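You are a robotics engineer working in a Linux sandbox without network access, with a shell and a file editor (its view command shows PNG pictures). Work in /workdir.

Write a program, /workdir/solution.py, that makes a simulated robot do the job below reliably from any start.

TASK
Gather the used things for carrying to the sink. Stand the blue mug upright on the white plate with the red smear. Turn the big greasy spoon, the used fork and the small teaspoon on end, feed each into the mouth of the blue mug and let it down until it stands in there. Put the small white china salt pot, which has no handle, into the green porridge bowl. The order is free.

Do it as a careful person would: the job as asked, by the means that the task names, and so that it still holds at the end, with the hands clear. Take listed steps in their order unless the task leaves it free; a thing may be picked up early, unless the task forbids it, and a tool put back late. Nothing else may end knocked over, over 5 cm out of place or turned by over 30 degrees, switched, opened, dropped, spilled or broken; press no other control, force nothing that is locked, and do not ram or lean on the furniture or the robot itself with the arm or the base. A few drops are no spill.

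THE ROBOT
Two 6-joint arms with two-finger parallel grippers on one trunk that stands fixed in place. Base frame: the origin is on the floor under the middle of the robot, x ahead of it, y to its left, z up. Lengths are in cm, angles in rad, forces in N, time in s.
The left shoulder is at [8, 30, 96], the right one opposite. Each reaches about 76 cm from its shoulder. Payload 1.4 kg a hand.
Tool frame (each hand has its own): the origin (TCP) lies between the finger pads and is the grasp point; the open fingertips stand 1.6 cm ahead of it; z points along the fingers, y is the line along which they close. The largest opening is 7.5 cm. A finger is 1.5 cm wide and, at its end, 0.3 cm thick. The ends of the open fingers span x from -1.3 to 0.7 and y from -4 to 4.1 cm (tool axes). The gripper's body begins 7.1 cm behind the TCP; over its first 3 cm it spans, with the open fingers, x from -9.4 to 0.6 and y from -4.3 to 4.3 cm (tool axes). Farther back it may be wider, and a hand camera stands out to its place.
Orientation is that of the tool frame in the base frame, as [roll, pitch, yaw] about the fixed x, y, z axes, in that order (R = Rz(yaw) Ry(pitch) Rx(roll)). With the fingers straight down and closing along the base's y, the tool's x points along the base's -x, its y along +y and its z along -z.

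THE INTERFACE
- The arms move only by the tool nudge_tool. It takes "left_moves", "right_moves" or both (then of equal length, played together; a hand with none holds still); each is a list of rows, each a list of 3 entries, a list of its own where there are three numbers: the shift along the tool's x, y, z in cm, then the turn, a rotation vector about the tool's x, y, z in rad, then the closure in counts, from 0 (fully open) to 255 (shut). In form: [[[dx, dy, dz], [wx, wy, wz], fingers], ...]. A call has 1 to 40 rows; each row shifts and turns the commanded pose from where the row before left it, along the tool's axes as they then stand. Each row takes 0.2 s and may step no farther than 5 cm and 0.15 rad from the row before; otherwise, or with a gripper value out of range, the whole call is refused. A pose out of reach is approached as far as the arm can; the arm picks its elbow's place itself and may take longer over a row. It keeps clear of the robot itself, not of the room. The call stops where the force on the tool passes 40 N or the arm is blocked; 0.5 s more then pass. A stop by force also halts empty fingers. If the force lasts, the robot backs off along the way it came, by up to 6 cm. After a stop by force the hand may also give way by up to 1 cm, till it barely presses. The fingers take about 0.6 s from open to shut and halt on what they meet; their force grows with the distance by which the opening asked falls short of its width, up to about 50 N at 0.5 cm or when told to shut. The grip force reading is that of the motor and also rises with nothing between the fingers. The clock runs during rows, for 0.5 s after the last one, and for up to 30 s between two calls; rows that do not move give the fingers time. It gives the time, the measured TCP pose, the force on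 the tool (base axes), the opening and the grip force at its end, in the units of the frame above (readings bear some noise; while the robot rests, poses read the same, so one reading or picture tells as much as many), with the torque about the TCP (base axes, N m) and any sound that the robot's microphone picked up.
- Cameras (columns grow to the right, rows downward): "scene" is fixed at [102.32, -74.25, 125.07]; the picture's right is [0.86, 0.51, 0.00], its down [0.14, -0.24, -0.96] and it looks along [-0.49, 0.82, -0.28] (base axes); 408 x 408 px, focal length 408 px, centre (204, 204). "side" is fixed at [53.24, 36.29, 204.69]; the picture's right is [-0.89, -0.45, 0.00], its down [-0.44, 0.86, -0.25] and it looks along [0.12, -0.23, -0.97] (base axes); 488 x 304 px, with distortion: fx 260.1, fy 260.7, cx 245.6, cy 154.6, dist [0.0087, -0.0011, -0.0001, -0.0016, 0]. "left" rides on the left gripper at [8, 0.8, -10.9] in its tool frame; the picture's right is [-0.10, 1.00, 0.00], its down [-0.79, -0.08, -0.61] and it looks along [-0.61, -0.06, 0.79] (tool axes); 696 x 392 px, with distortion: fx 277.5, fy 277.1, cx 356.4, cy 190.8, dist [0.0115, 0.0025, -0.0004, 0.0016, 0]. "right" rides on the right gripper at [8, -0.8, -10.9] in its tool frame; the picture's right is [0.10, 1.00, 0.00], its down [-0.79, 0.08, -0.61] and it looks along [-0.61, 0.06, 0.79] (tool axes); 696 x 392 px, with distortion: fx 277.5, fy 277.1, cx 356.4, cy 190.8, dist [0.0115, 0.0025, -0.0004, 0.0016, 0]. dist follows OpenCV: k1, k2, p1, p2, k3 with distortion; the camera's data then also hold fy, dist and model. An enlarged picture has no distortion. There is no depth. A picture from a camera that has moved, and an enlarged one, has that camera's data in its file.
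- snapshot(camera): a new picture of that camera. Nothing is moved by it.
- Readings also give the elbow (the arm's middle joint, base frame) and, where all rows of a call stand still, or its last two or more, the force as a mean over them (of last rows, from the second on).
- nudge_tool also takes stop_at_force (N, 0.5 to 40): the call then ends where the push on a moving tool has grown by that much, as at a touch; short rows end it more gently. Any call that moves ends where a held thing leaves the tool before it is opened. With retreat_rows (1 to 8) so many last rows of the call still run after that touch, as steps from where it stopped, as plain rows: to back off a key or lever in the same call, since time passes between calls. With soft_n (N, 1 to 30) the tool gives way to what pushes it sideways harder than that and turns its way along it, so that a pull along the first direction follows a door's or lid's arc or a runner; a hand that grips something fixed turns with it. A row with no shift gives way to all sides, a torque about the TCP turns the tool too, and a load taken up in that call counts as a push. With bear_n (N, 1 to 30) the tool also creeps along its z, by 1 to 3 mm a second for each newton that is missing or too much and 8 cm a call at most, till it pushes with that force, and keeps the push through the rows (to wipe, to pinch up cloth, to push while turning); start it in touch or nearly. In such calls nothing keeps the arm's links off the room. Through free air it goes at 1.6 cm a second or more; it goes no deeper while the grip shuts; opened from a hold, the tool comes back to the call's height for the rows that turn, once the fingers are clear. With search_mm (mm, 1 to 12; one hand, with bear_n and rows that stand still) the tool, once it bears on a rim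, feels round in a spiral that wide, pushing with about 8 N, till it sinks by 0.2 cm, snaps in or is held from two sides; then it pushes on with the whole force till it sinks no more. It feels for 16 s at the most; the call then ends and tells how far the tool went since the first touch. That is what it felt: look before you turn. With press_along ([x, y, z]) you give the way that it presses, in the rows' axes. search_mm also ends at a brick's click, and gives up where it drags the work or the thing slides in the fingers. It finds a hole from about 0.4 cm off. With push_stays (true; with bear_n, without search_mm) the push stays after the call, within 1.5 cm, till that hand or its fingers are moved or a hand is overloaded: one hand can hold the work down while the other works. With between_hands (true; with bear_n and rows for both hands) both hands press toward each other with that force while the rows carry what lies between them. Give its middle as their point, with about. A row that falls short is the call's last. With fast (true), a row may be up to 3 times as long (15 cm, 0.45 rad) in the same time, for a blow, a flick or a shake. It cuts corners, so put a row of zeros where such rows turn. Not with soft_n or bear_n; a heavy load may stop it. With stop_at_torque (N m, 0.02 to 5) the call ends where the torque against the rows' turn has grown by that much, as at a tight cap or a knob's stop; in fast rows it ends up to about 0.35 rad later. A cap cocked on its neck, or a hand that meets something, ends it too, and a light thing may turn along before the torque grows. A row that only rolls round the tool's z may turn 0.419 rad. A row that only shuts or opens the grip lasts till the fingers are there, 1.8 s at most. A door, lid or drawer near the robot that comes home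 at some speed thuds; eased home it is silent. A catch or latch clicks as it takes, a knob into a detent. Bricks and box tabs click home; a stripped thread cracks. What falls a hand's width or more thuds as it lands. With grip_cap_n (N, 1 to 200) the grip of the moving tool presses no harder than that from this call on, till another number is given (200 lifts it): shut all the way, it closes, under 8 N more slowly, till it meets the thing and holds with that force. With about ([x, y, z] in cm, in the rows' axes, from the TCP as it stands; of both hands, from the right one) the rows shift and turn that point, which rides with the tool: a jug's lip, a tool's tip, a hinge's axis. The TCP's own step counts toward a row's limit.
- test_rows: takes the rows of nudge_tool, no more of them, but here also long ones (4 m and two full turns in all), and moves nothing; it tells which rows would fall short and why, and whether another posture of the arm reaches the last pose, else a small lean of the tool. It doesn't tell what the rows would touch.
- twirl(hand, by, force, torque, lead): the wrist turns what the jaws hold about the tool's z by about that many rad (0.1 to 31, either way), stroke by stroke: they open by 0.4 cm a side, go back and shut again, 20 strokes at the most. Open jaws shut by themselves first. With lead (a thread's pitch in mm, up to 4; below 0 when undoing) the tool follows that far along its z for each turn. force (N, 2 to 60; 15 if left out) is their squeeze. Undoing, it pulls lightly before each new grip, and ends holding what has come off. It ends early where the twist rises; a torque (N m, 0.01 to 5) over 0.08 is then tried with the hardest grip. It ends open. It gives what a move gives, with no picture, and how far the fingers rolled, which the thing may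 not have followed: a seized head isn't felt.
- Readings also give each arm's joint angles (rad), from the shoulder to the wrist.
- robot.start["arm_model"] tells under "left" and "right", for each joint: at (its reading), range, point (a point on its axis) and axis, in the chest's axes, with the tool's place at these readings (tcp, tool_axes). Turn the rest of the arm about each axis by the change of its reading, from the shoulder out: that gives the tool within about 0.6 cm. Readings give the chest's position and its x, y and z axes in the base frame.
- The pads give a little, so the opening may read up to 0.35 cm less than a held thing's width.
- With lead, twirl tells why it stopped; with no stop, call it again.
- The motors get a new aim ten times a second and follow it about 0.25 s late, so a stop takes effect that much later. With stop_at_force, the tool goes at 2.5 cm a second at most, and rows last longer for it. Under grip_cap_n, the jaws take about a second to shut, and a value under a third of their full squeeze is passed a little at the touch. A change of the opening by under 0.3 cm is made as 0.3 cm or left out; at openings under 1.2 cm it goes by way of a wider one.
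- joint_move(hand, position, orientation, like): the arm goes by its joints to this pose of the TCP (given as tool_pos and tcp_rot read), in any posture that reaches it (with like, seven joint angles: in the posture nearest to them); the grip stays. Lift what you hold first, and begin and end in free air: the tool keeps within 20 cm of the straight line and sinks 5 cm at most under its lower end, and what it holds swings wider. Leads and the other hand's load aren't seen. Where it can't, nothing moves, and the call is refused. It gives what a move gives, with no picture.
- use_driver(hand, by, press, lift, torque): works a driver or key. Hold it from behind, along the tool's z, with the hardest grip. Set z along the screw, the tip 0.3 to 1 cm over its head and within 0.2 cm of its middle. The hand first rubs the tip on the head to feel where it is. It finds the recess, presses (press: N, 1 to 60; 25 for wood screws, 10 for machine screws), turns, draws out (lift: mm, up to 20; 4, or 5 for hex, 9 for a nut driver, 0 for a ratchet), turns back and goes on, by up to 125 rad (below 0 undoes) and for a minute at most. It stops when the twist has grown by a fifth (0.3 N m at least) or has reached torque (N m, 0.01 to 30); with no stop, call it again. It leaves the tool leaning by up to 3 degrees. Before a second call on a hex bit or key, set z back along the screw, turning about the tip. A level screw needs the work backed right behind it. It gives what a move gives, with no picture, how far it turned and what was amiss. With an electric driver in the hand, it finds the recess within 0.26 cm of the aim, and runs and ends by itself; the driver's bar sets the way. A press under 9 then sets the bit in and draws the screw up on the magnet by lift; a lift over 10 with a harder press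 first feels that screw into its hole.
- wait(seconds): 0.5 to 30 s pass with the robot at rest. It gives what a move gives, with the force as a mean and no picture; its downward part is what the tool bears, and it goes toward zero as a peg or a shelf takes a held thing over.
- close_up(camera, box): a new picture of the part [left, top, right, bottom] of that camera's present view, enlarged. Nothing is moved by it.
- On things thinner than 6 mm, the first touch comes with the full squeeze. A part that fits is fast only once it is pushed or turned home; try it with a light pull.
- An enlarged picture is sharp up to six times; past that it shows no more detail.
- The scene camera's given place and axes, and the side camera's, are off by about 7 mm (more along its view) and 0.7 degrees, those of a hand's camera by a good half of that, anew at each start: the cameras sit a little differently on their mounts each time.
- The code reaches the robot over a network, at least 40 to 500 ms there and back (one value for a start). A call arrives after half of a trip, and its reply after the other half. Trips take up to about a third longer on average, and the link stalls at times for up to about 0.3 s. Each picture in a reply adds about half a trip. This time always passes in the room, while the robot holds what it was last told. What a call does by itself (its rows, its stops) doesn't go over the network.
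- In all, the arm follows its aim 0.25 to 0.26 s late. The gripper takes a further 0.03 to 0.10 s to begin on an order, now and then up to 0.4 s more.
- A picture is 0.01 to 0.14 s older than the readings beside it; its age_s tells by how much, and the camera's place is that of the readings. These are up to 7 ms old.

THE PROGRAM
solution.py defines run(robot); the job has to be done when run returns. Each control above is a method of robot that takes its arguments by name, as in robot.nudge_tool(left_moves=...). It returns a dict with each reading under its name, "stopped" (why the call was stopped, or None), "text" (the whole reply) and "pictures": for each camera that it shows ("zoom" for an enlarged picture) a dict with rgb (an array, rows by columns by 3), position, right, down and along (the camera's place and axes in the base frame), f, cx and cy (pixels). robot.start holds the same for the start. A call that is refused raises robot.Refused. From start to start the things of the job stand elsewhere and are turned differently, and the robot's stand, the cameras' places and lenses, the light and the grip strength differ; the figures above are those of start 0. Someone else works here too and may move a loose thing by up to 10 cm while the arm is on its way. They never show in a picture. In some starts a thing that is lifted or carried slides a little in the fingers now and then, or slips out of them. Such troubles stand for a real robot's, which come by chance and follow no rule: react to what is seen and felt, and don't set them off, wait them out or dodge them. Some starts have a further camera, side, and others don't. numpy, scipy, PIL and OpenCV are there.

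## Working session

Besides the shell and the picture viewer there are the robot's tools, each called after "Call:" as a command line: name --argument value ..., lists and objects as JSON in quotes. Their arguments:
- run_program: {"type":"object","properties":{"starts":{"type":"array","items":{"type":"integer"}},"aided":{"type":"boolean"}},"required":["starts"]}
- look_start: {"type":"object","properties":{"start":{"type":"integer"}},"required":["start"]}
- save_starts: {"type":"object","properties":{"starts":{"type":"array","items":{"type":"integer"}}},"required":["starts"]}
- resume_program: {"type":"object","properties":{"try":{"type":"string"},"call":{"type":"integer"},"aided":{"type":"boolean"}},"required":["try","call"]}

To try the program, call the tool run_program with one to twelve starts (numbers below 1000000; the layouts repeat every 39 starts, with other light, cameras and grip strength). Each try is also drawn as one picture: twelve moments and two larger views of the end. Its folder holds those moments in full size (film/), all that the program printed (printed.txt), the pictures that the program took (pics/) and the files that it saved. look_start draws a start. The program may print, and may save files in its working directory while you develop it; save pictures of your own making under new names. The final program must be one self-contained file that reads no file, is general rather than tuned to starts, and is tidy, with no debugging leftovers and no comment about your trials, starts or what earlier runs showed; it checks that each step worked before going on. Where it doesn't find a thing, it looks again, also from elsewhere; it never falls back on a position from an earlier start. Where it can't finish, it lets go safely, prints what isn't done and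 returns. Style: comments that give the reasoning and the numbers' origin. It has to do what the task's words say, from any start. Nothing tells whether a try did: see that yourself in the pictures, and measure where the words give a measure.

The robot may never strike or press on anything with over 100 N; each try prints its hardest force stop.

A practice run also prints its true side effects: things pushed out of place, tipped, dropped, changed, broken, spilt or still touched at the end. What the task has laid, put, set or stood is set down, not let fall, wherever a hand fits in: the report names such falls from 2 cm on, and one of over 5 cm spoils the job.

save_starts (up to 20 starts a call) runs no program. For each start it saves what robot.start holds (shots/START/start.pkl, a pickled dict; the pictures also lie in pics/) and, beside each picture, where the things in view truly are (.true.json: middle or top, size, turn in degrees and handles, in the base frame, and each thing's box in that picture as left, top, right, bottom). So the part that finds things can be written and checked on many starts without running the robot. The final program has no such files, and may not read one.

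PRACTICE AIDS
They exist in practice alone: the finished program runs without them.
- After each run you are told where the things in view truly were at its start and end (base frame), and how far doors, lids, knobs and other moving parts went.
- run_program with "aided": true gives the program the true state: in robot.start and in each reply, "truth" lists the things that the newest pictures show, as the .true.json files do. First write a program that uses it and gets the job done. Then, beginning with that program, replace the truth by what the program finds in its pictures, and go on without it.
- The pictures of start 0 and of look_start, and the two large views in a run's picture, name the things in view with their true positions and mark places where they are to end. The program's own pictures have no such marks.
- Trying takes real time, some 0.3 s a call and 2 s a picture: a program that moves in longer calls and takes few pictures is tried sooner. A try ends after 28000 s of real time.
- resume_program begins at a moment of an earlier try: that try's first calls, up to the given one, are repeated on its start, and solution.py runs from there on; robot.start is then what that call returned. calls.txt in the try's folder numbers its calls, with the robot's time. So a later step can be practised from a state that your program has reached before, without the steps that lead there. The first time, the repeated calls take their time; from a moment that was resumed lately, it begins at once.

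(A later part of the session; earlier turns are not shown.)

Call:
run_program --starts '[81,90,100,107,88,42,39,69,116,75,46,57]' --aided true

```text
start 81: the program ran to its end; ended at 724 s after 414 calls; force stops 0; side effects: none; picture: runs/017_start81/film.png
truly, at the start (base frame, cm): used mug middle [79.9, -17.4, 94.7], turned -17.0 degrees; used side plate middle [57.0, 15.0, 91.0], turned -90.0 degrees; greasy spoon middle [46.0, -6.0, 90.9], turned 162.0 degrees; mug dirty top [78.2, -16.9, 90.7], turned -17.0 degrees; teaspoon middle [46.6, -19.6, 90.7], turned -129.0 degrees; used fork middle [52.8, 34.7, 91.1], turned 170.0 degrees; china salt pot middle [45.2, 56.4, 93.7], turned 28.0 degrees; porridge bowl middle [73.1, 45.5, 93.4], turned 76.0 degrees; top drawer middle [62.5, -26.6, 77.4], slid to 0.0 (shut 0.0, open 42.0); dish brush middle [67.2, -40.0, 92.0], turned -86.0 degrees; right crockery cupboard door middle [42.7, 21.5, 49.0], turned to 0.0 degrees (shut 0.0, open 90.0); second drawer middle [62.4, -26.6, 60.9], slid to 0.0 (shut 0.0, open 42.0); mug of coffee middle [74.0, 26.5, 94.7], turned -120.0 degrees
truly, at the end (base frame, cm): used mug middle [58.8, 15.6, 95.4], turned 11.0 degrees; used side plate middle [57.0, 15.0, 91.0], turned -90.0 degrees; greasy spoon middle [60.0, 15.5, 99.1], turned -168.0 degrees; mug dirty top [57.1, 15.2, 91.3], turned 11.0 degrees; teaspoon middle [57.6, 15.9, 98.2], turned -164.0 degrees; used fork middle [59.6, 16.2, 99.5], turned -152.0 degrees; china salt pot middle [73.6, 44.9, 94.5], turned 55.0 degrees; porridge bowl middle [73.1, 45.5, 93.4], turned 76.0 degrees
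truly, parts that move: top drawer slides from 0 (shut) to 420 (open) mm: 0 at the start, 0 to 0 on the way, 0 at the end; right crockery cupboard door turns from 0 (shut) to 90 (open) degrees: 0 at the start, 0 to 0 on the way, 0 at the end; second drawer slides from 0 (shut) to 420 (open) mm: 0 at the start, 0 to 0 on the way, 0 at the end; kitchen scale tare button slides from 0 (shut) to 2 (open) mm: -0 at the start, -0 to -0 on the way, -0 at the end; dial turns from 0 (shut) to 355 (open) degrees: 0 at the start, 0 to 0 on the way, 0 at the end; blender speed dial turns from 0 (shut) to 120 (open) degrees: 0 at the start, 0 to 0 on the way, 0 at the end; kettle switch turns from 0 (shut) to 14 (open) degrees: 0 at the start, 0 to 0 on the way, 0 at the end; kettle lid turns from 0 (shut) to 82 (open) degrees: -0 at the start, -0 to -0 on the way, -0 at the end
Setback: the blue mug is not between the jaws.
Setback: the teaspoon is not where it was.

start 90: the program ran to its end; ended at 718 s after 423 calls; force stops 0; side effects: none; picture: runs/017_start90/film.png
truly, at the start (base frame, cm): used mug middle [70.0, 41.6, 94.7], turned -85.0 degrees; used side plate middle [40.3, 47.4, 91.0], turned -45.0 degrees; greasy spoon middle [49.5, 33.7, 90.9], turned 41.0 degrees; mug dirty top [69.9, 43.4, 90.7], turned -85.0 degrees; teaspoon middle [59.9, 18.3, 90.7], turned 121.0 degrees; used fork middle [18.0, 66.8, 91.1], turned -32.0 degrees; china salt pot middle [10.7, 57.3, 93.7], turned 20.0 degrees; porridge bowl middle [26.2, 84.4, 93.4], turned -88.0 degrees; mug of coffee middle [44.2, 67.5, 94.7], turned -75.0 degrees; dial middle [49.5, 79.2, 94.8], turned to 0.0 degrees (shut 0.0, open 355.0); kitchen timer middle [49.5, 79.2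, 91.7], turned -45.0 degrees
truly, at the end (base frame, cm): used mug middle [40.6, 45.7, 95.4], turned -88.0 degrees; used side plate middle [40.3, 47.4, 91.0], turned -45.0 degrees; greasy spoon middle [40.2, 50.0, 99.4], turned -101.0 degrees; mug dirty top [40.5, 47.5, 91.3], turned -88.0 degrees; teaspoon middle [40.8, 47.7, 100.6], turned -123.0 degrees; used fork middle [41.7, 49.9, 99.4], turned -117.0 degrees; china salt pot middle [26.2, 84.3, 94.5], turned 50.0 degrees; porridge bowl middle [26.2, 84.4, 93.4], turned -88.0 degrees; mug of coffee middle [44.2, 67.5, 94.7], turned -75.0 degrees
truly, parts that move: dial turns from 0 (shut) to 355 (open) degrees: 0 at the start, 0 to 0 on the way, 0 at the end; blender speed dial turns from 0 (shut) to 120 (open) degrees: 0 at the start, 0 to 0 on the way, 0 at the end; kitchen scale tare button slides from 0 (shut) to 2 (open) mm: -0 at the start, -0 to -0 on the way, -0 at the end; kettle switch turns from 0 (shut) to 14 (open) degrees: 0 at the start, 0 to 0 on the way, 0 at the end; kettle lid turns from 0 (shut) to 82 (open) degrees: -0 at the start, -0 to -0 on the way, -0 at the end; top drawer slides from 0 (shut) to 420 (open) mm: 0 at the start, 0 to 0 on the way, 0 at the end; second drawer slides from 0 (shut) to 420 (open) mm: 0 at the start, 0 to 0 on the way, 0 at the end
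Setback: the left arm was stopped: stopped in row 11 (left hand): the held thing left the tool; the commanded pose is now the measured one.
Setback: the left arm was stopped: stopped in row 5 (left hand): the held thing left the tool; the commanded pose is now the measured one.
Setback: the left arm was stopped: stopped in row 8 (left hand): the held thing left the tool; the commanded pose is now the measured one.

start 100: the program ran to its end; ended at 438 s after 279 calls; force stops 0; side effects: none; picture: runs/017_start100/film.png
truly, at the start (base frame, cm): used mug middle [34.1, -78.2, 94.7], turned 112.0 degrees; used side plate middle [43.8, -43.8, 91.0], turned -135.0 degrees; greasy spoon middle [34.4, -59.9, 90.9], turned 133.0 degrees; mug dirty top [34.8, -79.9, 90.7], turned 112.0 degrees; teaspoon middle [14.5, -57.6, 90.7], turned 53.0 degrees; used fork middle [53.7, -19.9, 91.1], turned 106.0 degrees; china salt pot middle [62.2, -4.3, 93.7], turned -130.0 degrees; porridge bowl middle [78.3, -34.9, 93.4], turned -165.0 degrees; top drawer middle [18.3, -77.1, 77.4], slid to 0.0 (shut 0.0, open 42.0); dish brush middle [12.2, -89.9, 92.0], turned -131.0 degrees
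truly, at the end (base frame, cm): used mug middle [43.2, -43.0, 95.4], turned 140.0 degrees; used side plate middle [43.8, -43.8, 91.0], turned -135.0 degrees; greasy spoon middle [47.1, -45.7, 99.1], turned 137.0 degrees; mug dirty top [44.5, -44.2, 91.3], turned 140.0 degrees; teaspoon middle [45.3, -44.5, 97.6], turned 137.0 degrees; used fork middle [46.5, -46.1, 99.5], turned 127.0 degrees; china salt pot middle [77.6, -35.1, 94.5], turned -122.0 degrees; porridge bowl middle [78.3, -34.9, 93.4], turned -165.0 degrees
truly, parts that move: top drawer slides from 0 (shut) to 420 (open) mm: 0 at the start, 0 to 0 on the way, 0 at the end; kettle switch turns from 0 (shut) to 14 (open) degrees: 0 at the start, 0 to 0 on the way, 0 at the end; kettle lid turns from 0 (shut) to 82 (open) degrees: -0 at the start, -0 to -0 on the way, -0 at the end; dial turns from 0 (shut) to 355 (open) degrees: 0 at the start, 0 to 0 on the way, 0 at the end; kitchen scale tare button slides from 0 (shut) to 2 (open) mm: -0 at the start, -0 to -0 on the way, -0 at the end; blender speed dial turns from 0 (shut) to 120 (open) degrees: 0 at the start, 0 to 0 on the way, 0 at the end; second drawer slides from 0 (shut) to 420 (open) mm: 0 at the start, 0 to 0 on the way, 0 at the end

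start 107: the program ran to its end; ended at 578 s after 287 calls; force stops 0; side effects: none; picture: runs/017_start107/film.png
truly, at the start (base frame, cm): used mug middle [65.3, -31.2, 94.7], turned 127.0 degrees; used side plate middle [52.0, 0.0, 91.0], turned -90.0 degrees; greasy spoon middle [36.2, -14.3, 90.9], turned 99.0 degrees; mug dirty top [66.4, -32.6, 90.7], turned 127.0 degrees; teaspoon middle [44.1, -32.1, 90.7], turned 13.0 degrees; used fork middle [50.7, 13.2, 91.1], turned 2.0 degrees; china salt pot middle [41.0, 21.9, 93.7], turned 142.0 degrees; porridge bowl middle [67.9, 33.3, 93.4], turned 47.0 degrees; top drawer middle [57.5, -41.6, 77.4], slid to 0.0 (shut 0.0, open 42.0); second drawer middle [57.4, -41.6, 60.9], slid to 0.0 (shut 0.0, open 42.0); left crockery cupboard door middle [37.7, 51.2, 49.0], turned to 0.0 degrees (shut 0.0, open 100.0)
truly, at the end (base frame, cm): used mug middle [50.8, 0.9, 95.4], turned 160.0 degrees; used side plate middle [52.0, 0.0, 91.0], turned -90.0 degrees; greasy spoon middle [55.3, -0.9, 99.2], turned 145.0 degrees; mug dirty top [52.5, 0.3, 91.3], turned 160.0 degrees; teaspoon middle [53.1, -0.7, 97.6], turned 132.0 degrees; used fork middle [53.5, -2.2, 99.4], turned 107.0 degrees; china salt pot middle [67.7, 33.5, 94.5], turned 102.0 degrees; porridge bowl middle [67.9, 33.3, 93.4], turned 47.0 degrees
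truly, parts that move: top drawer slides from 0 (shut) to 420 (open) mm: 0 at the start, 0 to 0 on the way, 0 at the end; second drawer slides from 0 (shut) to 420 (open) mm: 0 at the start, 0 to 0 on the way, 0 at the end; left crockery cupboard door turns from 0 (shut) to 100 (open) degrees: 0 at the start, 0 to 0 on the way, 0 at the end; blender speed dial turns from 0 (shut) to 120 (open) degrees: 0 at the start, 0 to 0 on the way, 0 at the end; dial turns from 0 (shut) to 355 (open) degrees: 0 at the start, 0 to 0 on the way, 0 at the end; kitchen scale tare button slides from 0 (shut) to 2 (open) mm: -0 at the start, -0 to -0 on the way, -0 at the end; kettle switch turns from 0 (shut) to 14 (open) degrees: 0 at the start, 0 to 0 on the way, 0 at the end; kettle lid turns from 0 (shut) to 82 (open) degrees: -0 at the start, -0 to -0 on the way, -0 at the end

start 88: the program ran to its end; ended at 914 s after 405 calls; force stops 0; side effects: none; picture: runs/017_start88/film.png
truly, at the start (base frame, cm): used mug middle [65.8, -23.9, 94.7], turned 110.0 degrees; used side plate middle [47.3, 6.8, 91.0], turned -171.0 degrees; greasy spoon middle [46.5, -16.6, 90.9], turned 94.0 degrees; mug dirty top [66.4, -25.6, 90.7], turned 110.0 degrees; teaspoon middle [55.8, -14.2, 90.7], turned -92.0 degrees; used fork middle [54.3, 29.5, 91.1], turned -90.0 degrees; china salt pot middle [45.5, 50.9, 93.7], turned -58.0 degrees; porridge bowl middle [70.4, 40.5, 93.4], turned 144.0 degrees; top drawer middle [62.5, -31.6, 77.4], slid to 0.0 (shut 0.0, open 42.0); dish brush middle [67.2, -45.0, 92.0], turned -86.0 degrees; second drawer middle [62.4, -31.6, 60.9], slid to 0.0 (shut 0.0, open 42.0); right crockery cupboard door middle [42.7,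 16.5, 49.0], turned to 0.0 degrees (shut 0.0, open 90.0)
truly, at the end (base frame, cm): used mug middle [46.1, 8.4, 95.4], turned 140.0 degrees; used side plate middle [47.3, 6.8, 91.0], turned -171.0 degrees; greasy spoon middle [50.1, 8.2, 99.3], turned -153.0 degrees; mug dirty top [47.5, 7.3, 91.3], turned 140.0 degrees; teaspoon middle [48.2, 8.7, 97.4], turned -179.0 degrees; used fork middle [50.3, 7.8, 99.6], turned -170.0 degrees; china salt pot middle [70.0, 40.9, 94.5], turned -64.0 degrees; porridge bowl middle [70.4, 40.5, 93.4], turned 143.0 degrees
truly, parts that move: top drawer slides from 0 (shut) to 420 (open) mm: 0 at the start, 0 to 0 on the way, 0 at the end; second drawer slides from 0 (shut) to 420 (open) mm: 0 at the start, 0 to 0 on the way, 0 at the end; right crockery cupboard door turns from 0 (shut) to 90 (open) degrees: 0 at the start, 0 to 0 on the way, 0 at the end; kitchen scale tare button slides from 0 (shut) to 2 (open) mm: -0 at the start, -0 to -0 on the way, -0 at the end; blender speed dial turns from 0 (shut) to 120 (open) degrees: 0 at the start, 0 to 0 on the way, 0 at the end; dial turns from 0 (shut) to 355 (open) degrees: 0 at the start, 0 to 0 on the way, 0 at the end; kettle switch turns from 0 (shut) to 14 (open) degrees: 0 at the start, 0 to 0 on the way, 0 at the end; kettle lid turns from 0 (shut) to 82 (open) degrees: -0 at the start, -0 to -0 on the way, -0 at the end
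Setback: the left arm was stopped: stopped in row 6 (left hand): the held thing left the tool; the commanded pose is now the measured one.
Setback: the right arm was stopped: stopped in row 7 (right hand): the held thing left the tool; the commanded pose is now the measured one.
Setback: the right arm was stopped: stopped in row 27 (right hand): the held thing left the tool; the commanded pose is now the measured one.

start 42: the program ran to its end; ended at 385 s after 154 calls; force stops 0; side effects: none; picture: runs/017_start42/film.png
truly, at the start (base frame, cm): used mug middle [79.9, -17.4, 94.7], turned -17.0 degrees; used side plate middle [57.0, 15.0, 91.0], turned -90.0 degrees; greasy spoon middle [46.0, -6.0, 90.9], turned 162.0 degrees; mug dirty top [78.2, -16.9, 90.7], turned -17.0 degrees; teaspoon middle [46.6, -19.6, 90.7], turned -129.0 degrees; used fork middle [52.8, 34.7, 91.1], turned 170.0 degrees; china salt pot middle [45.2, 56.4, 93.7], turned 28.0 degrees; porridge bowl middle [73.1, 45.5, 93.4], turned 76.0 degrees; top drawer middle [62.5, -26.6, 77.4], slid to 0.0 (shut 0.0, open 42.0); dish brush middle [67.2, -40.0, 92.0], turned -86.0 degrees; second drawer middle [62.4, -26.6, 60.9], slid to 0.0 (shut 0.0, open 42.0); right crockery cupboard door middle [42.7, 21.5, 49.0], turned to 0.0 degrees (shut 0.0, open 90.0); mug of coffee middle [74.0, 26.5, 94.7], turned -120.0 degrees
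truly, at the end (base frame, cm): used mug middle [84.6, -16.0, 94.7], turned -67.0 degrees; used side plate middle [57.0, 15.0, 91.0], turned -90.0 degrees; greasy spoon middle [46.0, -6.0, 90.9], turned 162.0 degrees; mug dirty top [83.9, -14.3, 90.7], turned -67.0 degrees; teaspoon middle [46.6, -19.6, 90.7], turned -129.0 degrees; used fork middle [52.8, 34.7, 91.1], turned 170.0 degrees; china salt pot middle [72.8, 45.5, 94.5], turned -50.0 degrees; porridge bowl middle [73.1, 45.5, 93.4], turned 76.0 degrees
truly, parts that move: top drawer slides from 0 (shut) to 420 (open) mm: 0 at the start, 0 to 0 on the way, 0 at the end; second drawer slides from 0 (shut) to 420 (open) mm: 0 at the start, 0 to 0 on the way, 0 at the end; right crockery cupboard door turns from 0 (shut) to 90 (open) degrees: 0 at the start, 0 to 0 on the way, 0 at the end; kitchen scale tare button slides from 0 (shut) to 2 (open) mm: -0 at the start, -0 to -0 on the way, -0 at the end; dial turns from 0 (shut) to 355 (open) degrees: 0 at the start, 0 to 0 on the way, 0 at the end; blender speed dial turns from 0 (shut) to 120 (open) degrees: 0 at the start, 0 to 0 on the way, 0 at the end; kettle switch turns from 0 (shut) to 14 (open) degrees: 0 at the start, 0 to 0 on the way, 0 at the end; spray bottle trigger turns from 0 (shut) to 20 (open) degrees: -0 at the start, -0 to -0 on the way, -0 at the end
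Setback: the blue mug is not between the jaws.
Setback: the blue mug is not between the jaws.
Setback: no hand gets at the blue mug.
Setback: no hand gets at the blue mug.
Setback: no hand gets at the blue mug.
Setback: no hand gets at the blue mug.
Setback: no hand gets at the blue mug.
Setback: no hand gets at the blue mug.
Setback: no hand gets at the blue mug.
Not done: the blue mug has not been put on the plate.
Not done: the fork has not been put into the blue mug.
Not done: the big spoon has not been put into the blue mug.
Not done: the teaspoon has not been put into the blue mug.

start 39: the program ran to its end; ended at 826 s after 473 calls; force stops 0; side effects: none; picture: runs/017_start39/film.png
truly, at the start (base frame, cm): used mug middle [82.9, -24.7, 94.7], turned -112.0 degrees; used side plate middle [61.4, 12.7, 91.0], turned 90.0 degrees; greasy spoon middle [47.8, -11.0, 90.9], turned 73.0 degrees; mug dirty top [83.6, -23.0, 90.7], turned -112.0 degrees; teaspoon middle [60.7, -21.6, 90.7], turned 33.0 degrees; used fork middle [53.3, 34.3, 91.1], turned 110.0 degrees; china salt pot middle [55.0, 52.6, 93.7], turned 94.0 degrees; porridge bowl middle [79.5, 40.0, 93.4], turned -87.0 degrees; top drawer middle [67.5, -31.6, 77.4], slid to 0.0 (shut 0.0, open 42.0); dish brush middle [72.2, -45.0, 92.0], turned -86.0 degrees; second drawer middle [67.4, -31.6, 60.9], slid to 0.0 (shut 0.0, open 42.0); mug of coffee middle [79.0, 21.5, 94.7], turned -120.0 degrees; right crockery cupboard door middle [47.7, 16.5, 49.0], turned to 0.0 degrees (shut 0.0, open 90.0)
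truly, at the end (base frame, cm): used mug middle [62.9, 12.0, 95.4], turned -44.0 degrees; used side plate middle [61.4, 12.7, 91.0], turned 90.0 degrees; greasy spoon middle [64.4, 13.5, 99.1], turned -174.0 degrees; mug dirty top [61.6, 13.2, 91.3], turned -44.0 degrees; teaspoon middle [62.6, 12.7, 97.5], turned 166.0 degrees; used fork middle [63.7, 11.4, 99.5], turned 133.0 degrees; china salt pot middle [79.2, 39.5, 94.5], turned 67.0 degrees; porridge bowl middle [79.5, 40.0, 93.4], turned -87.0 degrees
truly, parts that move: top drawer slides from 0 (shut) to 420 (open) mm: 0 at the start, 0 to 0 on the way, 0 at the end; second drawer slides from 0 (shut) to 420 (open) mm: 0 at the start, 0 to 0 on the way, 0 at the end; right crockery cupboard door turns from 0 (shut) to 90 (open) degrees: 0 at the start, 0 to 0 on the way, 0 at the end; kitchen scale tare button slides from 0 (shut) to 2 (open) mm: -0 at the start, -0 to -0 on the way, -0 at the end; blender speed dial turns from 0 (shut) to 120 (open) degrees: 0 at the start, 0 to 0 on the way, 0 at the end; dial turns from 0 (shut) to 355 (open) degrees: 0 at the start, 0 to 0 on the way, 0 at the end; spray bottle trigger turns from 0 (shut) to 20 (open) degrees: -0 at the start, -0 to -0 on the way, -0 at the end; kettle switch turns from 0 (shut) to 14 (open) degrees: 0 at the start, 0 to 0 on the way, 0 at the end
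Setback: the right arm was stopped: stopped in row 13 (right hand): the held thing left the tool; the commanded pose is now the measured one.
Setback: the big spoon is not between the jaws.

start 69: the program ran to its end; ended at 585 s after 324 calls; force stops 0; side effects: none; picture: runs/017_start69/film.png
truly, at the start (base frame, cm): used mug middle [75.9, -25.7, 94.7], turned -164.0 degrees; used side plate middle [57.0, -5.0, 91.0], turned -90.0 degrees; greasy spoon middle [42.4, -18.0, 90.9], turned 82.0 degrees; mug dirty top [77.6, -25.2, 90.7], turned -164.0 degrees; teaspoon middle [48.3, -40.8, 90.7], turned 38.0 degrees; used fork middle [56.3, 17.0, 91.1], turned -87.0 degrees; china salt pot middle [46.0, 19.7, 93.7], turned 48.0 degrees; porridge bowl middle [71.8, 29.5, 93.4], turned 16.0 degrees; top drawer middle [62.5, -46.6, 77.4], slid to 0.0 (shut 0.0, open 42.0); left crockery cupboard door middle [42.7, 46.2, 49.0], turned to 0.0 degrees (shut 0.0, open 100.0)
truly, at the end (base frame, cm): used mug middle [55.9, -5.6, 95.4], turned -158.0 degrees; used side plate middle [57.0, -5.0, 91.0], turned -90.0 degrees; greasy spoon middle [60.4, -5.6, 99.1], turned 164.0 degrees; mug dirty top [57.6, -4.9, 91.3], turned -158.0 degrees; teaspoon middle [58.7, -4.5, 97.6], turned 179.0 degrees; used fork middle [59.9, -6.2, 99.4], turned 152.0 degrees; china salt pot middle [72.7, 29.7, 94.5], turned 33.0 degrees; porridge bowl middle [71.8, 29.5, 93.4], turned 16.0 degrees
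truly, parts that move: top drawer slides from 0 (shut) to 420 (open) mm: 0 at the start, 0 to 0 on the way, 0 at the end; left crockery cupboard door turns from 0 (shut) to 100 (open) degrees: 0 at the start, 0 to 0 on the way, 0 at the end; kitchen scale tare button slides from 0 (shut) to 2 (open) mm: -0 at the start, -0 to -0 on the way, -0 at the end; dial turns from 0 (shut) to 355 (open) degrees: 0 at the start, 0 to 0 on the way, 0 at the end; blender speed dial turns from 0 (shut) to 120 (open) degrees: 0 at the start, 0 to 0 on the way, 0 at the end; kettle switch turns from 0 (shut) to 14 (open) degrees: 0 at the start, 0 to 0 on the way, 0 at the end; kettle lid turns from 0 (shut) to 82 (open) degrees: -0 at the start, -0 to -0 on the way, -0 at the end; second drawer slides from 0 (shut) to 420 (open) mm: 0 at the start, 0 to 0 on the way, 0 at the end
Setback: the left arm was stopped: stopped in row 6 (left hand): the held thing left the tool; the commanded pose is now the measured one.

start 116: the program ran to its end; ended at 1474 s after 661 calls; force stops 0; side effects: china salt pot was let fall 5 cm into its place; picture: runs/017_start116/film.png
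truly, at the start (base frame, cm): used mug middle [41.7, -76.7, 94.7], turned -90.0 degrees; used side plate middle [50.9, -36.8, 91.0], turned -135.0 degrees; greasy spoon middle [38.7, -46.3, 90.9], turned -55.0 degrees; mug dirty top [41.7, -75.0, 90.7], turned -90.0 degrees; teaspoon middle [20.5, -59.1, 90.7], turned 76.0 degrees; used fork middle [59.0, -18.1, 91.1], turned 122.0 degrees; china salt pot middle [63.5, -4.1, 93.7], turned -179.0 degrees; porridge bowl middle [82.2, -25.2, 93.4], turned -26.0 degrees; top drawer middle [25.4, -70.1, 77.4], slid to 0.0 (shut 0.0, open 42.0); dish brush middle [19.2, -82.9, 92.0], turned -131.0 degrees
truly, at the end (base frame, cm): used mug middle [53.4, -38.2, 95.4], turned -46.0 degrees; used side plate middle [50.9, -36.8, 91.0], turned -135.0 degrees; greasy spoon middle [54.5, -39.0, 99.2], turned 151.0 degrees; mug dirty top [52.2, -36.9, 91.3], turned -46.0 degrees; teaspoon middle [52.6, -37.8, 97.7], turned 149.0 degrees; used fork middle [54.9, -36.6, 99.4], turned -172.0 degrees; china salt pot middle [72.8, -7.4, 93.5], turned 132.0 degrees; porridge bowl middle [82.2, -25.2, 93.4], turned -26.0 degrees
truly, parts that move: top drawer slides from 0 (shut) to 420 (open) mm: 0 at the start, 0 to 0 on the way, 0 at the end; kettle switch turns from 0 (shut) to 14 (open) degrees: 0 at the start, 0 to 0 on the way, 0 at the end; kettle lid turns from 0 (shut) to 82 (open) degrees: -0 at the start, -0 to -0 on the way, -0 at the end; dial turns from 0 (shut) to 355 (open) degrees: 0 at the start, 0 to 0 on the way, 0 at the end; kitchen scale tare button slides from 0 (shut) to 2 (open) mm: -0 at the start, -0 to -0 on the way, -0 at the end; blender speed dial turns from 0 (shut) to 120 (open) degrees: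 0 at the start, 0 to 0 on the way, 0 at the end; spray bottle trigger turns from 0 (shut) to 20 (open) degrees: -0 at the start, -0 to -0 on the way, -0 at the end; second drawer slides from 0 (shut) to 420 (open) mm: 0 at the start, 0 to 0 on the way, 0 at the end
Setback: the right arm was stopped: stopped in row 7 (right hand): the held thing left the tool; the commanded pose is now the measured one.
Setback: no hand gets at the salt pot.
Setback: no hand gets at the salt pot.
Setback: no hand gets at the salt pot.
Setback: no hand gets at the salt pot.
Setback: no hand gets at the salt pot.
Setback: no hand gets at the salt pot.
Setback: no hand gets at the salt pot.
Setback: no hand gets at the salt pot.
Setback: the right arm was stopped: stopped in row 7 (right hand): the held thing left the tool; the commanded pose is now the measured one.
Setback: the left arm was stopped: stopped in row 1 (right hand): the held thing left the tool; the commanded pose is now the measured one.
Setback: the right arm was stopped: stopped in row 6 (right hand): the held thing left the tool; the commanded pose is now the measured one.
Setback: the fork cannot be found.
Setback: the fork cannot be found.
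Not done: the salt pot has not been put into the green bowl.

start 75: the program ran to its end; ended at 637 s after 378 calls; force stops 0; side effects: none; picture: runs/017_start75/film.png
truly, at the start (base frame, cm): used mug middle [73.3, -34.8, 94.7], turned 132.0 degrees; used side plate middle [62.0, -10.0, 91.0], turned -90.0 degrees; greasy spoon middle [52.5, -37.3, 90.9], turned 177.0 degrees; mug dirty top [74.5, -36.1, 90.7], turned 132.0 degrees; teaspoon middle [53.1, -46.7, 90.7], turned 161.0 degrees; used fork middle [59.3, 9.5, 91.1], turned -90.0 degrees; china salt pot middle [51.3, 11.2, 93.7], turned 162.0 degrees; porridge bowl middle [80.0, 25.1, 93.4], turned -180.0 degrees; left crockery cupboard door middle [47.7, 41.2, 49.0], turned to 0.0 degrees (shut 0.0, open 100.0); top drawer middle [67.5, -51.6, 77.4], slid to 0.0 (shut 0.0, open 42.0)
truly, at the end (base frame, cm): used mug middle [62.1, -8.6, 95.4], turned 140.0 degrees; used side plate middle [62.0, -10.0, 91.0], turned -90.0 degrees; greasy spoon middle [66.3, -10.1, 99.1], turned 172.0 degrees; mug dirty top [63.5, -9.8, 91.3], turned 140.0 degrees; teaspoon middle [64.3, -10.1, 97.7], turned 173.0 degrees; used fork middle [66.0, -10.8, 99.4], turned 157.0 degrees; china salt pot middle [79.5, 24.9, 94.5], turned -160.0 degrees; porridge bowl middle [80.0, 25.1, 93.4], turned -180.0 degrees
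truly, parts that move: left crockery cupboard door turns from 0 (shut) to 100 (open) degrees: 0 at the start, 0 to 0 on the way, 0 at the end; top drawer slides from 0 (shut) to 420 (open) mm: 0 at the start, 0 to 0 on the way, 0 at the end; kitchen scale tare button slides from 0 (shut) to 2 (open) mm: -0 at the start, -0 to -0 on the way, -0 at the end; kettle switch turns from 0 (shut) to 14 (open) degrees: 0 at the start, 0 to 0 on the way, 0 at the end; dial turns from 0 (shut) to 355 (open) degrees: 0 at the start, 0 to 0 on the way, 0 at the end; blender speed dial turns from 0 (shut) to 120 (open) degrees: 0 at the start, 0 to 0 on the way, 0 at the end; kettle lid turns from 0 (shut) to 82 (open) degrees: -0 at the start, -0 to -0 on the way, -0 at the end; second drawer slides from 0 (shut) to 420 (open) mm: 0 at the start, 0 to 0 on the way, 0 at the end
Setback: the right arm was stopped: stopped in row 8 (right hand): the held thing left the tool; the commanded pose is now the measured one.

start 46: the program ran to its end; ended at 541 s after 284 calls; force stops 0; side effects: none; picture: runs/017_start46/film.png
truly, at the start (base frame, cm): used mug middle [68.1, -14.0, 94.7], turned -76.0 degrees; used side plate middle [47.0, 25.0, 91.0], turned -90.0 degrees; greasy spoon middle [44.2, -0.9, 90.9], turned 99.0 degrees; mug dirty top [67.7, -12.3, 90.7], turned -76.0 degrees; teaspoon middle [32.6, -6.2, 90.7], turned -90.0 degrees; used fork middle [44.3, 44.5, 91.1], turned -90.0 degrees; china salt pot middle [33.3, 57.2, 93.7], turned -38.0 degrees; porridge bowl middle [57.2, 53.6, 93.4], turned -90.0 degrees; mug of coffee middle [64.0, 36.5, 94.7], turned -120.0 degrees; dish brush middle [57.2, -30.0, 92.0], turned -86.0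 degrees
truly, at the end (base frame, cm): used mug middle [49.0, 27.8, 95.4], turned -26.0 degrees; used side plate middle [47.0, 25.0, 91.0], turned -90.0 degrees; greasy spoon middle [50.2, 29.1, 99.2], turned -176.0 degrees; mug dirty top [47.4, 28.6, 91.3], turned -26.0 degrees; teaspoon middle [47.8, 30.1, 97.7], turned -153.0 degrees; used fork middle [49.8, 27.4, 99.4], turned 152.0 degrees; china salt pot middle [57.2, 53.6, 94.5], turned -83.0 degrees; porridge bowl middle [57.2, 53.6, 93.4], turned -90.0 degrees; dish brush middle [57.2, -30.0, 92.0], turned -86.0 degrees
truly, parts that move: kitchen scale tare button slides from 0 (shut) to 2 (open) mm: -0 at the start, -0 to -0 on the way, -0 at the end; top drawer slides from 0 (shut) to 420 (open) mm: 0 at the start, 0 to 0 on the way, 0 at the end; kettle switch turns from 0 (shut) to 14 (open) degrees: 0 at the start, 0 to 0 on the way, 0 at the end; kettle lid turns from 0 (shut) to 82 (open) degrees: -0 at the start, -0 to -0 on the way, -0 at the end; blender speed dial turns from 0 (shut) to 120 (open) degrees: 0 at the start, 0 to 0 on the way, 0 at the end; dial turns from 0 (shut) to 355 (open) degrees: 0 at the start, 0 to 0 on the way, 0 at the end; second drawer slides from 0 (shut) to 420 (open) mm: 0 at the start, 0 to 0 on the way, 0 at the end

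start 57: the program ran to its end; ended at 620 s after 331 calls; force stops 0; side effects: none; picture: runs/017_start57/film.png
truly, at the start (base frame, cm): used mug middle [66.0, -22.0, 94.7], turned 38.0 degrees; used side plate middle [54.6, 10.1, 91.0], turned -178.0 degrees; greasy spoon middle [53.5, -4.7, 90.9], turned -178.0 degrees; mug dirty top [64.6, -23.1, 90.7], turned 38.0 degrees; teaspoon middle [45.2, -17.8, 90.7], turned 10.0 degrees; used fork middle [46.1, 26.6, 91.1], turned 161.0 degrees; china salt pot middle [49.3, 41.9, 93.7], turned -166.0 degrees; porridge bowl middle [73.9, 41.9, 93.4], turned 160.0 degrees; top drawer middle [62.5, -31.6, 77.4], slid to 0.0 (shut 0.0, open 42.0); dish brush middle [67.2, -45.0, 92.0], turned -86.0 degrees; second drawer middle [62.4, -31.6, 60.9], slid to 0.0 (shut 0.0, open 42.0); right crockery cupboard door middle [42.7, 16.5, 49.0], turned to 0.0 degrees (shut 0.0, open 90.0); mug of coffee middle [74.0, 21.5, 94.7], turned -120.0 degrees
truly, at the end (base frame, cm): used mug middle [54.7, 12.1, 95.4], turned 94.0 degrees; used side plate middle [54.6, 10.1, 91.0], turned -178.0 degrees; greasy spoon middle [57.3, 8.9, 99.1], turned 157.0 degrees; mug dirty top [54.8, 10.3, 91.3], turned 94.0 degrees; teaspoon middle [55.9, 10.9, 97.6], turned -175.0 degrees; used fork middle [57.4, 9.6, 99.4], turned 171.0 degrees; china salt pot middle [73.7, 42.0, 94.5], turned -147.0 degrees; porridge bowl middle [73.9, 41.9, 93.4], turned 160.0 degrees
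truly, parts that move: top drawer slides from 0 (shut) to 420 (open) mm: 0 at the start, 0 to 0 on the way, 0 at the end; second drawer slides from 0 (shut) to 420 (open) mm: 0 at the start, 0 to 0 on the way, 0 at the end; right crockery cupboard door turns from 0 (shut) to 90 (open) degrees: 0 at the start, 0 to 0 on the way, 0 at the end; kitchen scale tare button slides from 0 (shut) to 2 (open) mm: -0 at the start, -0 to -0 on the way, -0 at the end; kettle switch turns from 0 (shut) to 14 (open) degrees: 0 at the start, 0 to 0 on the way, 0 at the end; dial turns from 0 (shut) to 355 (open) degrees: 0 at the start, 0 to 0 on the way, 0 at the end; blender speed dial turns from 0 (shut) to 120 (open) degrees: 0 at the start, 0 to 0 on the way, 0 at the end; kettle lid turns from 0 (shut) to 82 (open) degrees: -0 at the start, -0 to -0 on the way, -0 at the end
Setback: the big spoon is not where it was.
```

```bash
cd /workdir; dev/lg 017_start42 1 400 | sed -n '/BROUGHT salt/,$p' | head -48; echo; dev/lg 017_start81 1 400 | sed -n '/BROUGHT salt/,/BROUGHT blue mug True/p' | head -70
```

```text
BROUGHT salt pot True t 170.4 TRUE [72.8, 45.5, 94.5] y-50.0 t0
71-71 plan_grasp(blue mug) 
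 71-71 plan_draw() -> (right FlankHold [75.61 -17.03 96.54 y-169 t110.7] [-7.29 0.46 0. ]) 
 presence blue mug [77.93 -17.08 90.31 y-12 t0.0] 0.34 sc:0.36 le:0.32 ERR [-0.1 -0.1 0.3] y-17.0 t0
 77-77 settle off [-0. 0.24 0.42] 0.6
 presence blue mug [77.88 -16.74 90.06 y-16 t0.0] 0.36 sc:0.33 le:0.33 ri:0.40 ERR [-0.2 0.1 0.1] y-17.0 t0
 80-87 settle off [-0.14 0.04 -0.1 ] 0.4
 88-91 settle off [ 0.1 -0.05 -0.08] 0.3
 92-94 settle off [-0.02 -0.04 -0.09] 0.2
 71 take_hold(right blue mug FlankHold [75.61 -17.03 96.54 y-169 t110.7]) SETBACK the blue mug is not between the jaws
71 draw_mug_nearer() SETBACK the blue mug is not between the jaws
PRINT Setback: the blue mug is not between the jaws.
 97-98 withdraw(left) 
 98-100 withdraw(right) 
95-100 recover() 
 100-100 withdraw(left) 
 100-100 withdraw(right) 
 presence blue mug [80.43 -14.63 90.00 y-60 t0.0] 0.49 ERR [-0. 0.5 0. ] y-73.0 t0
100-111 seek(blue mug) 
111-111 plan_grasp(blue mug) 
 111-111 plan_draw() -> (right FlankHold [78.17 -14.97 98.41 y-171 t100.4] [-11.19 1.42 0. ]) 
 presence blue mug [80.45 -14.81 89.89 y-60 t0.0] 0.4 sc:0.31 le:0.47 ERR [ 0. 0.3 -0.1] y-73.0 t0
 117-120 settle off [ 0.09 0.03 -0.03] 0.1
 presence blue mug [80.37 -14.89 90.03 y-72 t0.0] 0.4 sc:0.33 le:0.41 ri:0.44 ERR [-0.4 0.1 0. ] y-73.0 t0
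 123-125 settle off [0.02 0.07 0.04] 0.1
 126-127 settle off [-0.05 -0.03 -0.12] 0.4
 128-130 settle off [ 0.03 -0.07 0.08] 0.1
 111 take_hold(right blue mug FlankHold [78.17 -14.97 98.41 y-171 t100.4]) SETBACK the blue mug is not between the jaws
111 draw_mug_nearer() SETBACK the blue mug is not between the jaws
PRINT Setback: the blue mug is not between the jaws.
 133-134 withdraw(left) 
 134-136 withdraw(right) 
131-136 recover() 
 136-136 withdraw(left) 
 136-136 withdraw(right) 
 presence blue mug [83.48 -14.18 90.00 y-60 t0.0] 0.49 ERR [-0.2 0.2 0. ] y-67.0 t0
136-152 seek(blue mug) 
152-152 plan_grasp(blue mug) 
 152 plan_draw() SETBACK no hand gets at the blue mug
152 draw_mug_nearer() SETBACK no hand gets at the blue mug
PRINT Setback: no hand gets at the blue mug.
 152-152 withdraw(left) 
 152-152 withdraw(right) 
152-152 recover() 
152-152 plan_grasp(blue mug) 
 152 plan_draw() SETBACK no hand gets at the blue mug
152 draw_mug_nearer() SETBACK no hand gets at the blue mug
PRINT Setback: no hand gets at the blue mug.

BROUGHT salt pot True t 170.3 TRUE [73.6, 44.9, 94.5] y55.0 t0
81-81 plan_grasp(blue mug) 
 81-81 plan_draw() -> (right FlankHold [75.85 -17.65 96.78 y-171 t109.5] [-7.14 -1.16 0. ]) 
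 presence blue mug [77.91 -17.09 90.12 y-12 t0.0] 0.39 sc:0.35 si:0.52 le:0.36 ERR [-0.1 -0.1 0.1] y-17.0 t0
 88-89 settle off [ 0.12 -0.04 0.3 ] 0.5
 presence blue mug [77.95 -17.30 90.11 y-20 t0.0] 0.34 sc:0.33 si:0.56 le:0.34 ri:0.29 ERR [-0.2 -0.5 0.1] y-17.0 t0
 93-99 settle off [0.05 0.05 0.08] 0.3
 100-102 settle off [0.01 0.04 0.11] 0.2
 103-110 settle off [0.09 0. 0.62] 0.5
 81 take_hold(right blue mug FlankHold [75.85 -17.65 96.78 y-171 t109.5]) SETBACK the blue mug is not between the jaws
81 draw_mug_nearer() SETBACK the blue mug is not between the jaws
PRINT Setback: the blue mug is not between the jaws.
 113-114 withdraw(left) 
 114-116 withdraw(right) 
111-116 recover() 
 116-116 withdraw(left) 
 116-116 withdraw(right) 
 presence blue mug [80.46 -15.50 90.00 y-40 t0.0] 0.53 ERR [ 0. -0.1 0. ] y-40.0 t0
116-128 seek(blue mug) 
128-128 plan_grasp(blue mug) 
 128-128 plan_draw() -> (right FlankHold [78.21 -15.88 98.51 y-171 t100.6] [-10.77 -0.41 0. ]) 
 presence blue mug [80.27 -15.62 90.20 y-40 t0.0] 0.39 sc:0.37 si:0.48 le:0.35 ERR [-0.2 -0.2 0.2] y-40.0 t0
 135-135 settle off [ 0.05 -0.09 -0.08] 0.5
 presence blue mug [80.27 -15.55 90.13 y-40 t0.0] 0.41 sc:0.37 si:0.53 le:0.36 ri:0.41 ERR [-0.2 -0.2 0.2] y-40.0 t0
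 139-142 settle off [ 0.06 0.11 -0.03] 0.2
 143-144 settle off [ 0.08 -0.07 0.2 ] 0.3
 145-151 settle off [0.06 0.01 0.19] 0.4
 128-152 take_hold(right blue mug FlankHold [78.21 -15.88 98.51 y-171 t100.6]) 
 153-160 settle off [-0.16 -0.01 -0.72] 1.2
 161-162 touch_down(3 1.70) at [67.63 -16.27 98.76 y-171 t97.2] gap 7.33
 presence blue mug [70.65 -15.76 90.13 y-40 t0.0] 0.42 sc:0.35 si:0.35 le:0.45 ri:0.49 ERR [-0.3 -0.4 0.1] y-32.0 t0
128-168 draw_mug_nearer() 
BROUGHT blue mug False t 322.1 TRUE [72.4, -16.6, 94.7] y-32.0 t0
168-168 plan_grasp(blue mug) -> (right [69.23 -12.63 99.39 y-147 t112.6]) 
 presence blue mug [70.54 -15.77 90.14 y-32 t0.0] 0.4 sc:0.40 si:0.45 le:0.38 ERR [-0.2 -0.2 0.2] y-32.0 t0
 175-175 settle off [0.06 0. 0.31] 0.3
 presence blue mug [70.88 -16.22 90.04 y-32 t0.0] 0.42 sc:0.38 si:0.42 le:0.35 ri:0.51 ERR [ 0.1 -0.6 0.1] y-32.0 t0
 179-180 settle off [ 0.04 0.09 -0.1 ] 0.3
 181-183 settle off [-0.12 0.02 0.02] 0.1
 184-185 settle off [-0.01 0.04 0.06] 0.4
 168-186 take_hold(right blue mug RimHold [69.23 -12.63 99.39 y-147 t112.6]) 
 187-190 settle off [ 0.03 -0.08 0.02] 0.1
 presence blue mug [72.07 -15.77 93.75 y-21 t1.4] 0.51 sc:0.51 si:0.66 le:0.41 ri:0.53 ERR [-0.3 -0.7 0.2] y-15.0 t2
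 194-194 measure_load grasp p[ 8.85 -3.6 4.18] r[ 53. -103. -35.] gap 0.55
 194-194 plan_homing(right) 0.96 [56.72 14.85 90.75 y-0 t0.9] [56.55 14.71 95.05 y-0 t0.9]) 
 196-197 settle off [ 0.04 -0. 0.02] 0.5
 presence blue mug [57.07 15.27 95.07 y-5 t4.5] 0.54 sc:0.55 si:0.43 le:0.53 ri:0.53 ERR [ 0.1 -0.7 -0. ] y7.0 t3
 201-201 measure_load grasp p[ 8.54 -3.61 4.93] r[ 58. -105. -35.] gap 0.44
 presence plate [56.83 14.87 90.08 y0 t0.0] 0.47 sc:0.50 si:0.58 le:0.42 ri:0.00 ERR [-0.2 -0.1 0.1] y-90.0 t0
 201-201 plan_homing(right) 1.68 [56.63 14.69 90.75 y-0 t0.9] [56.47 14.55 95.05 y-0 t0.9]) 
 201-203 settle off [ 0.06 -0.08 0.02] 0.2
 204-206 settle off [ 0.04 -0.07 -0.15] 0.1
 206-207 touch_down(3 2.00) at [53.23 16.44 100.51 y-120 t114.9] gap 0.44
 203-207 lower(right [56.63 14.69 90.75 y-0 t0.9] 2.00 1.50) gap 0.44
 presence blue mug [56.86 15.12 90.76 y-0 t0.0] 0.44 sc:0.50 si:0.28 le:0.38 ERR [-0. -0.5 0.1] y11.0 t0
BROUGHT blue mug True t 380.2 TRUE [58.8, 15.6, 95.4] y11.0 t0
```

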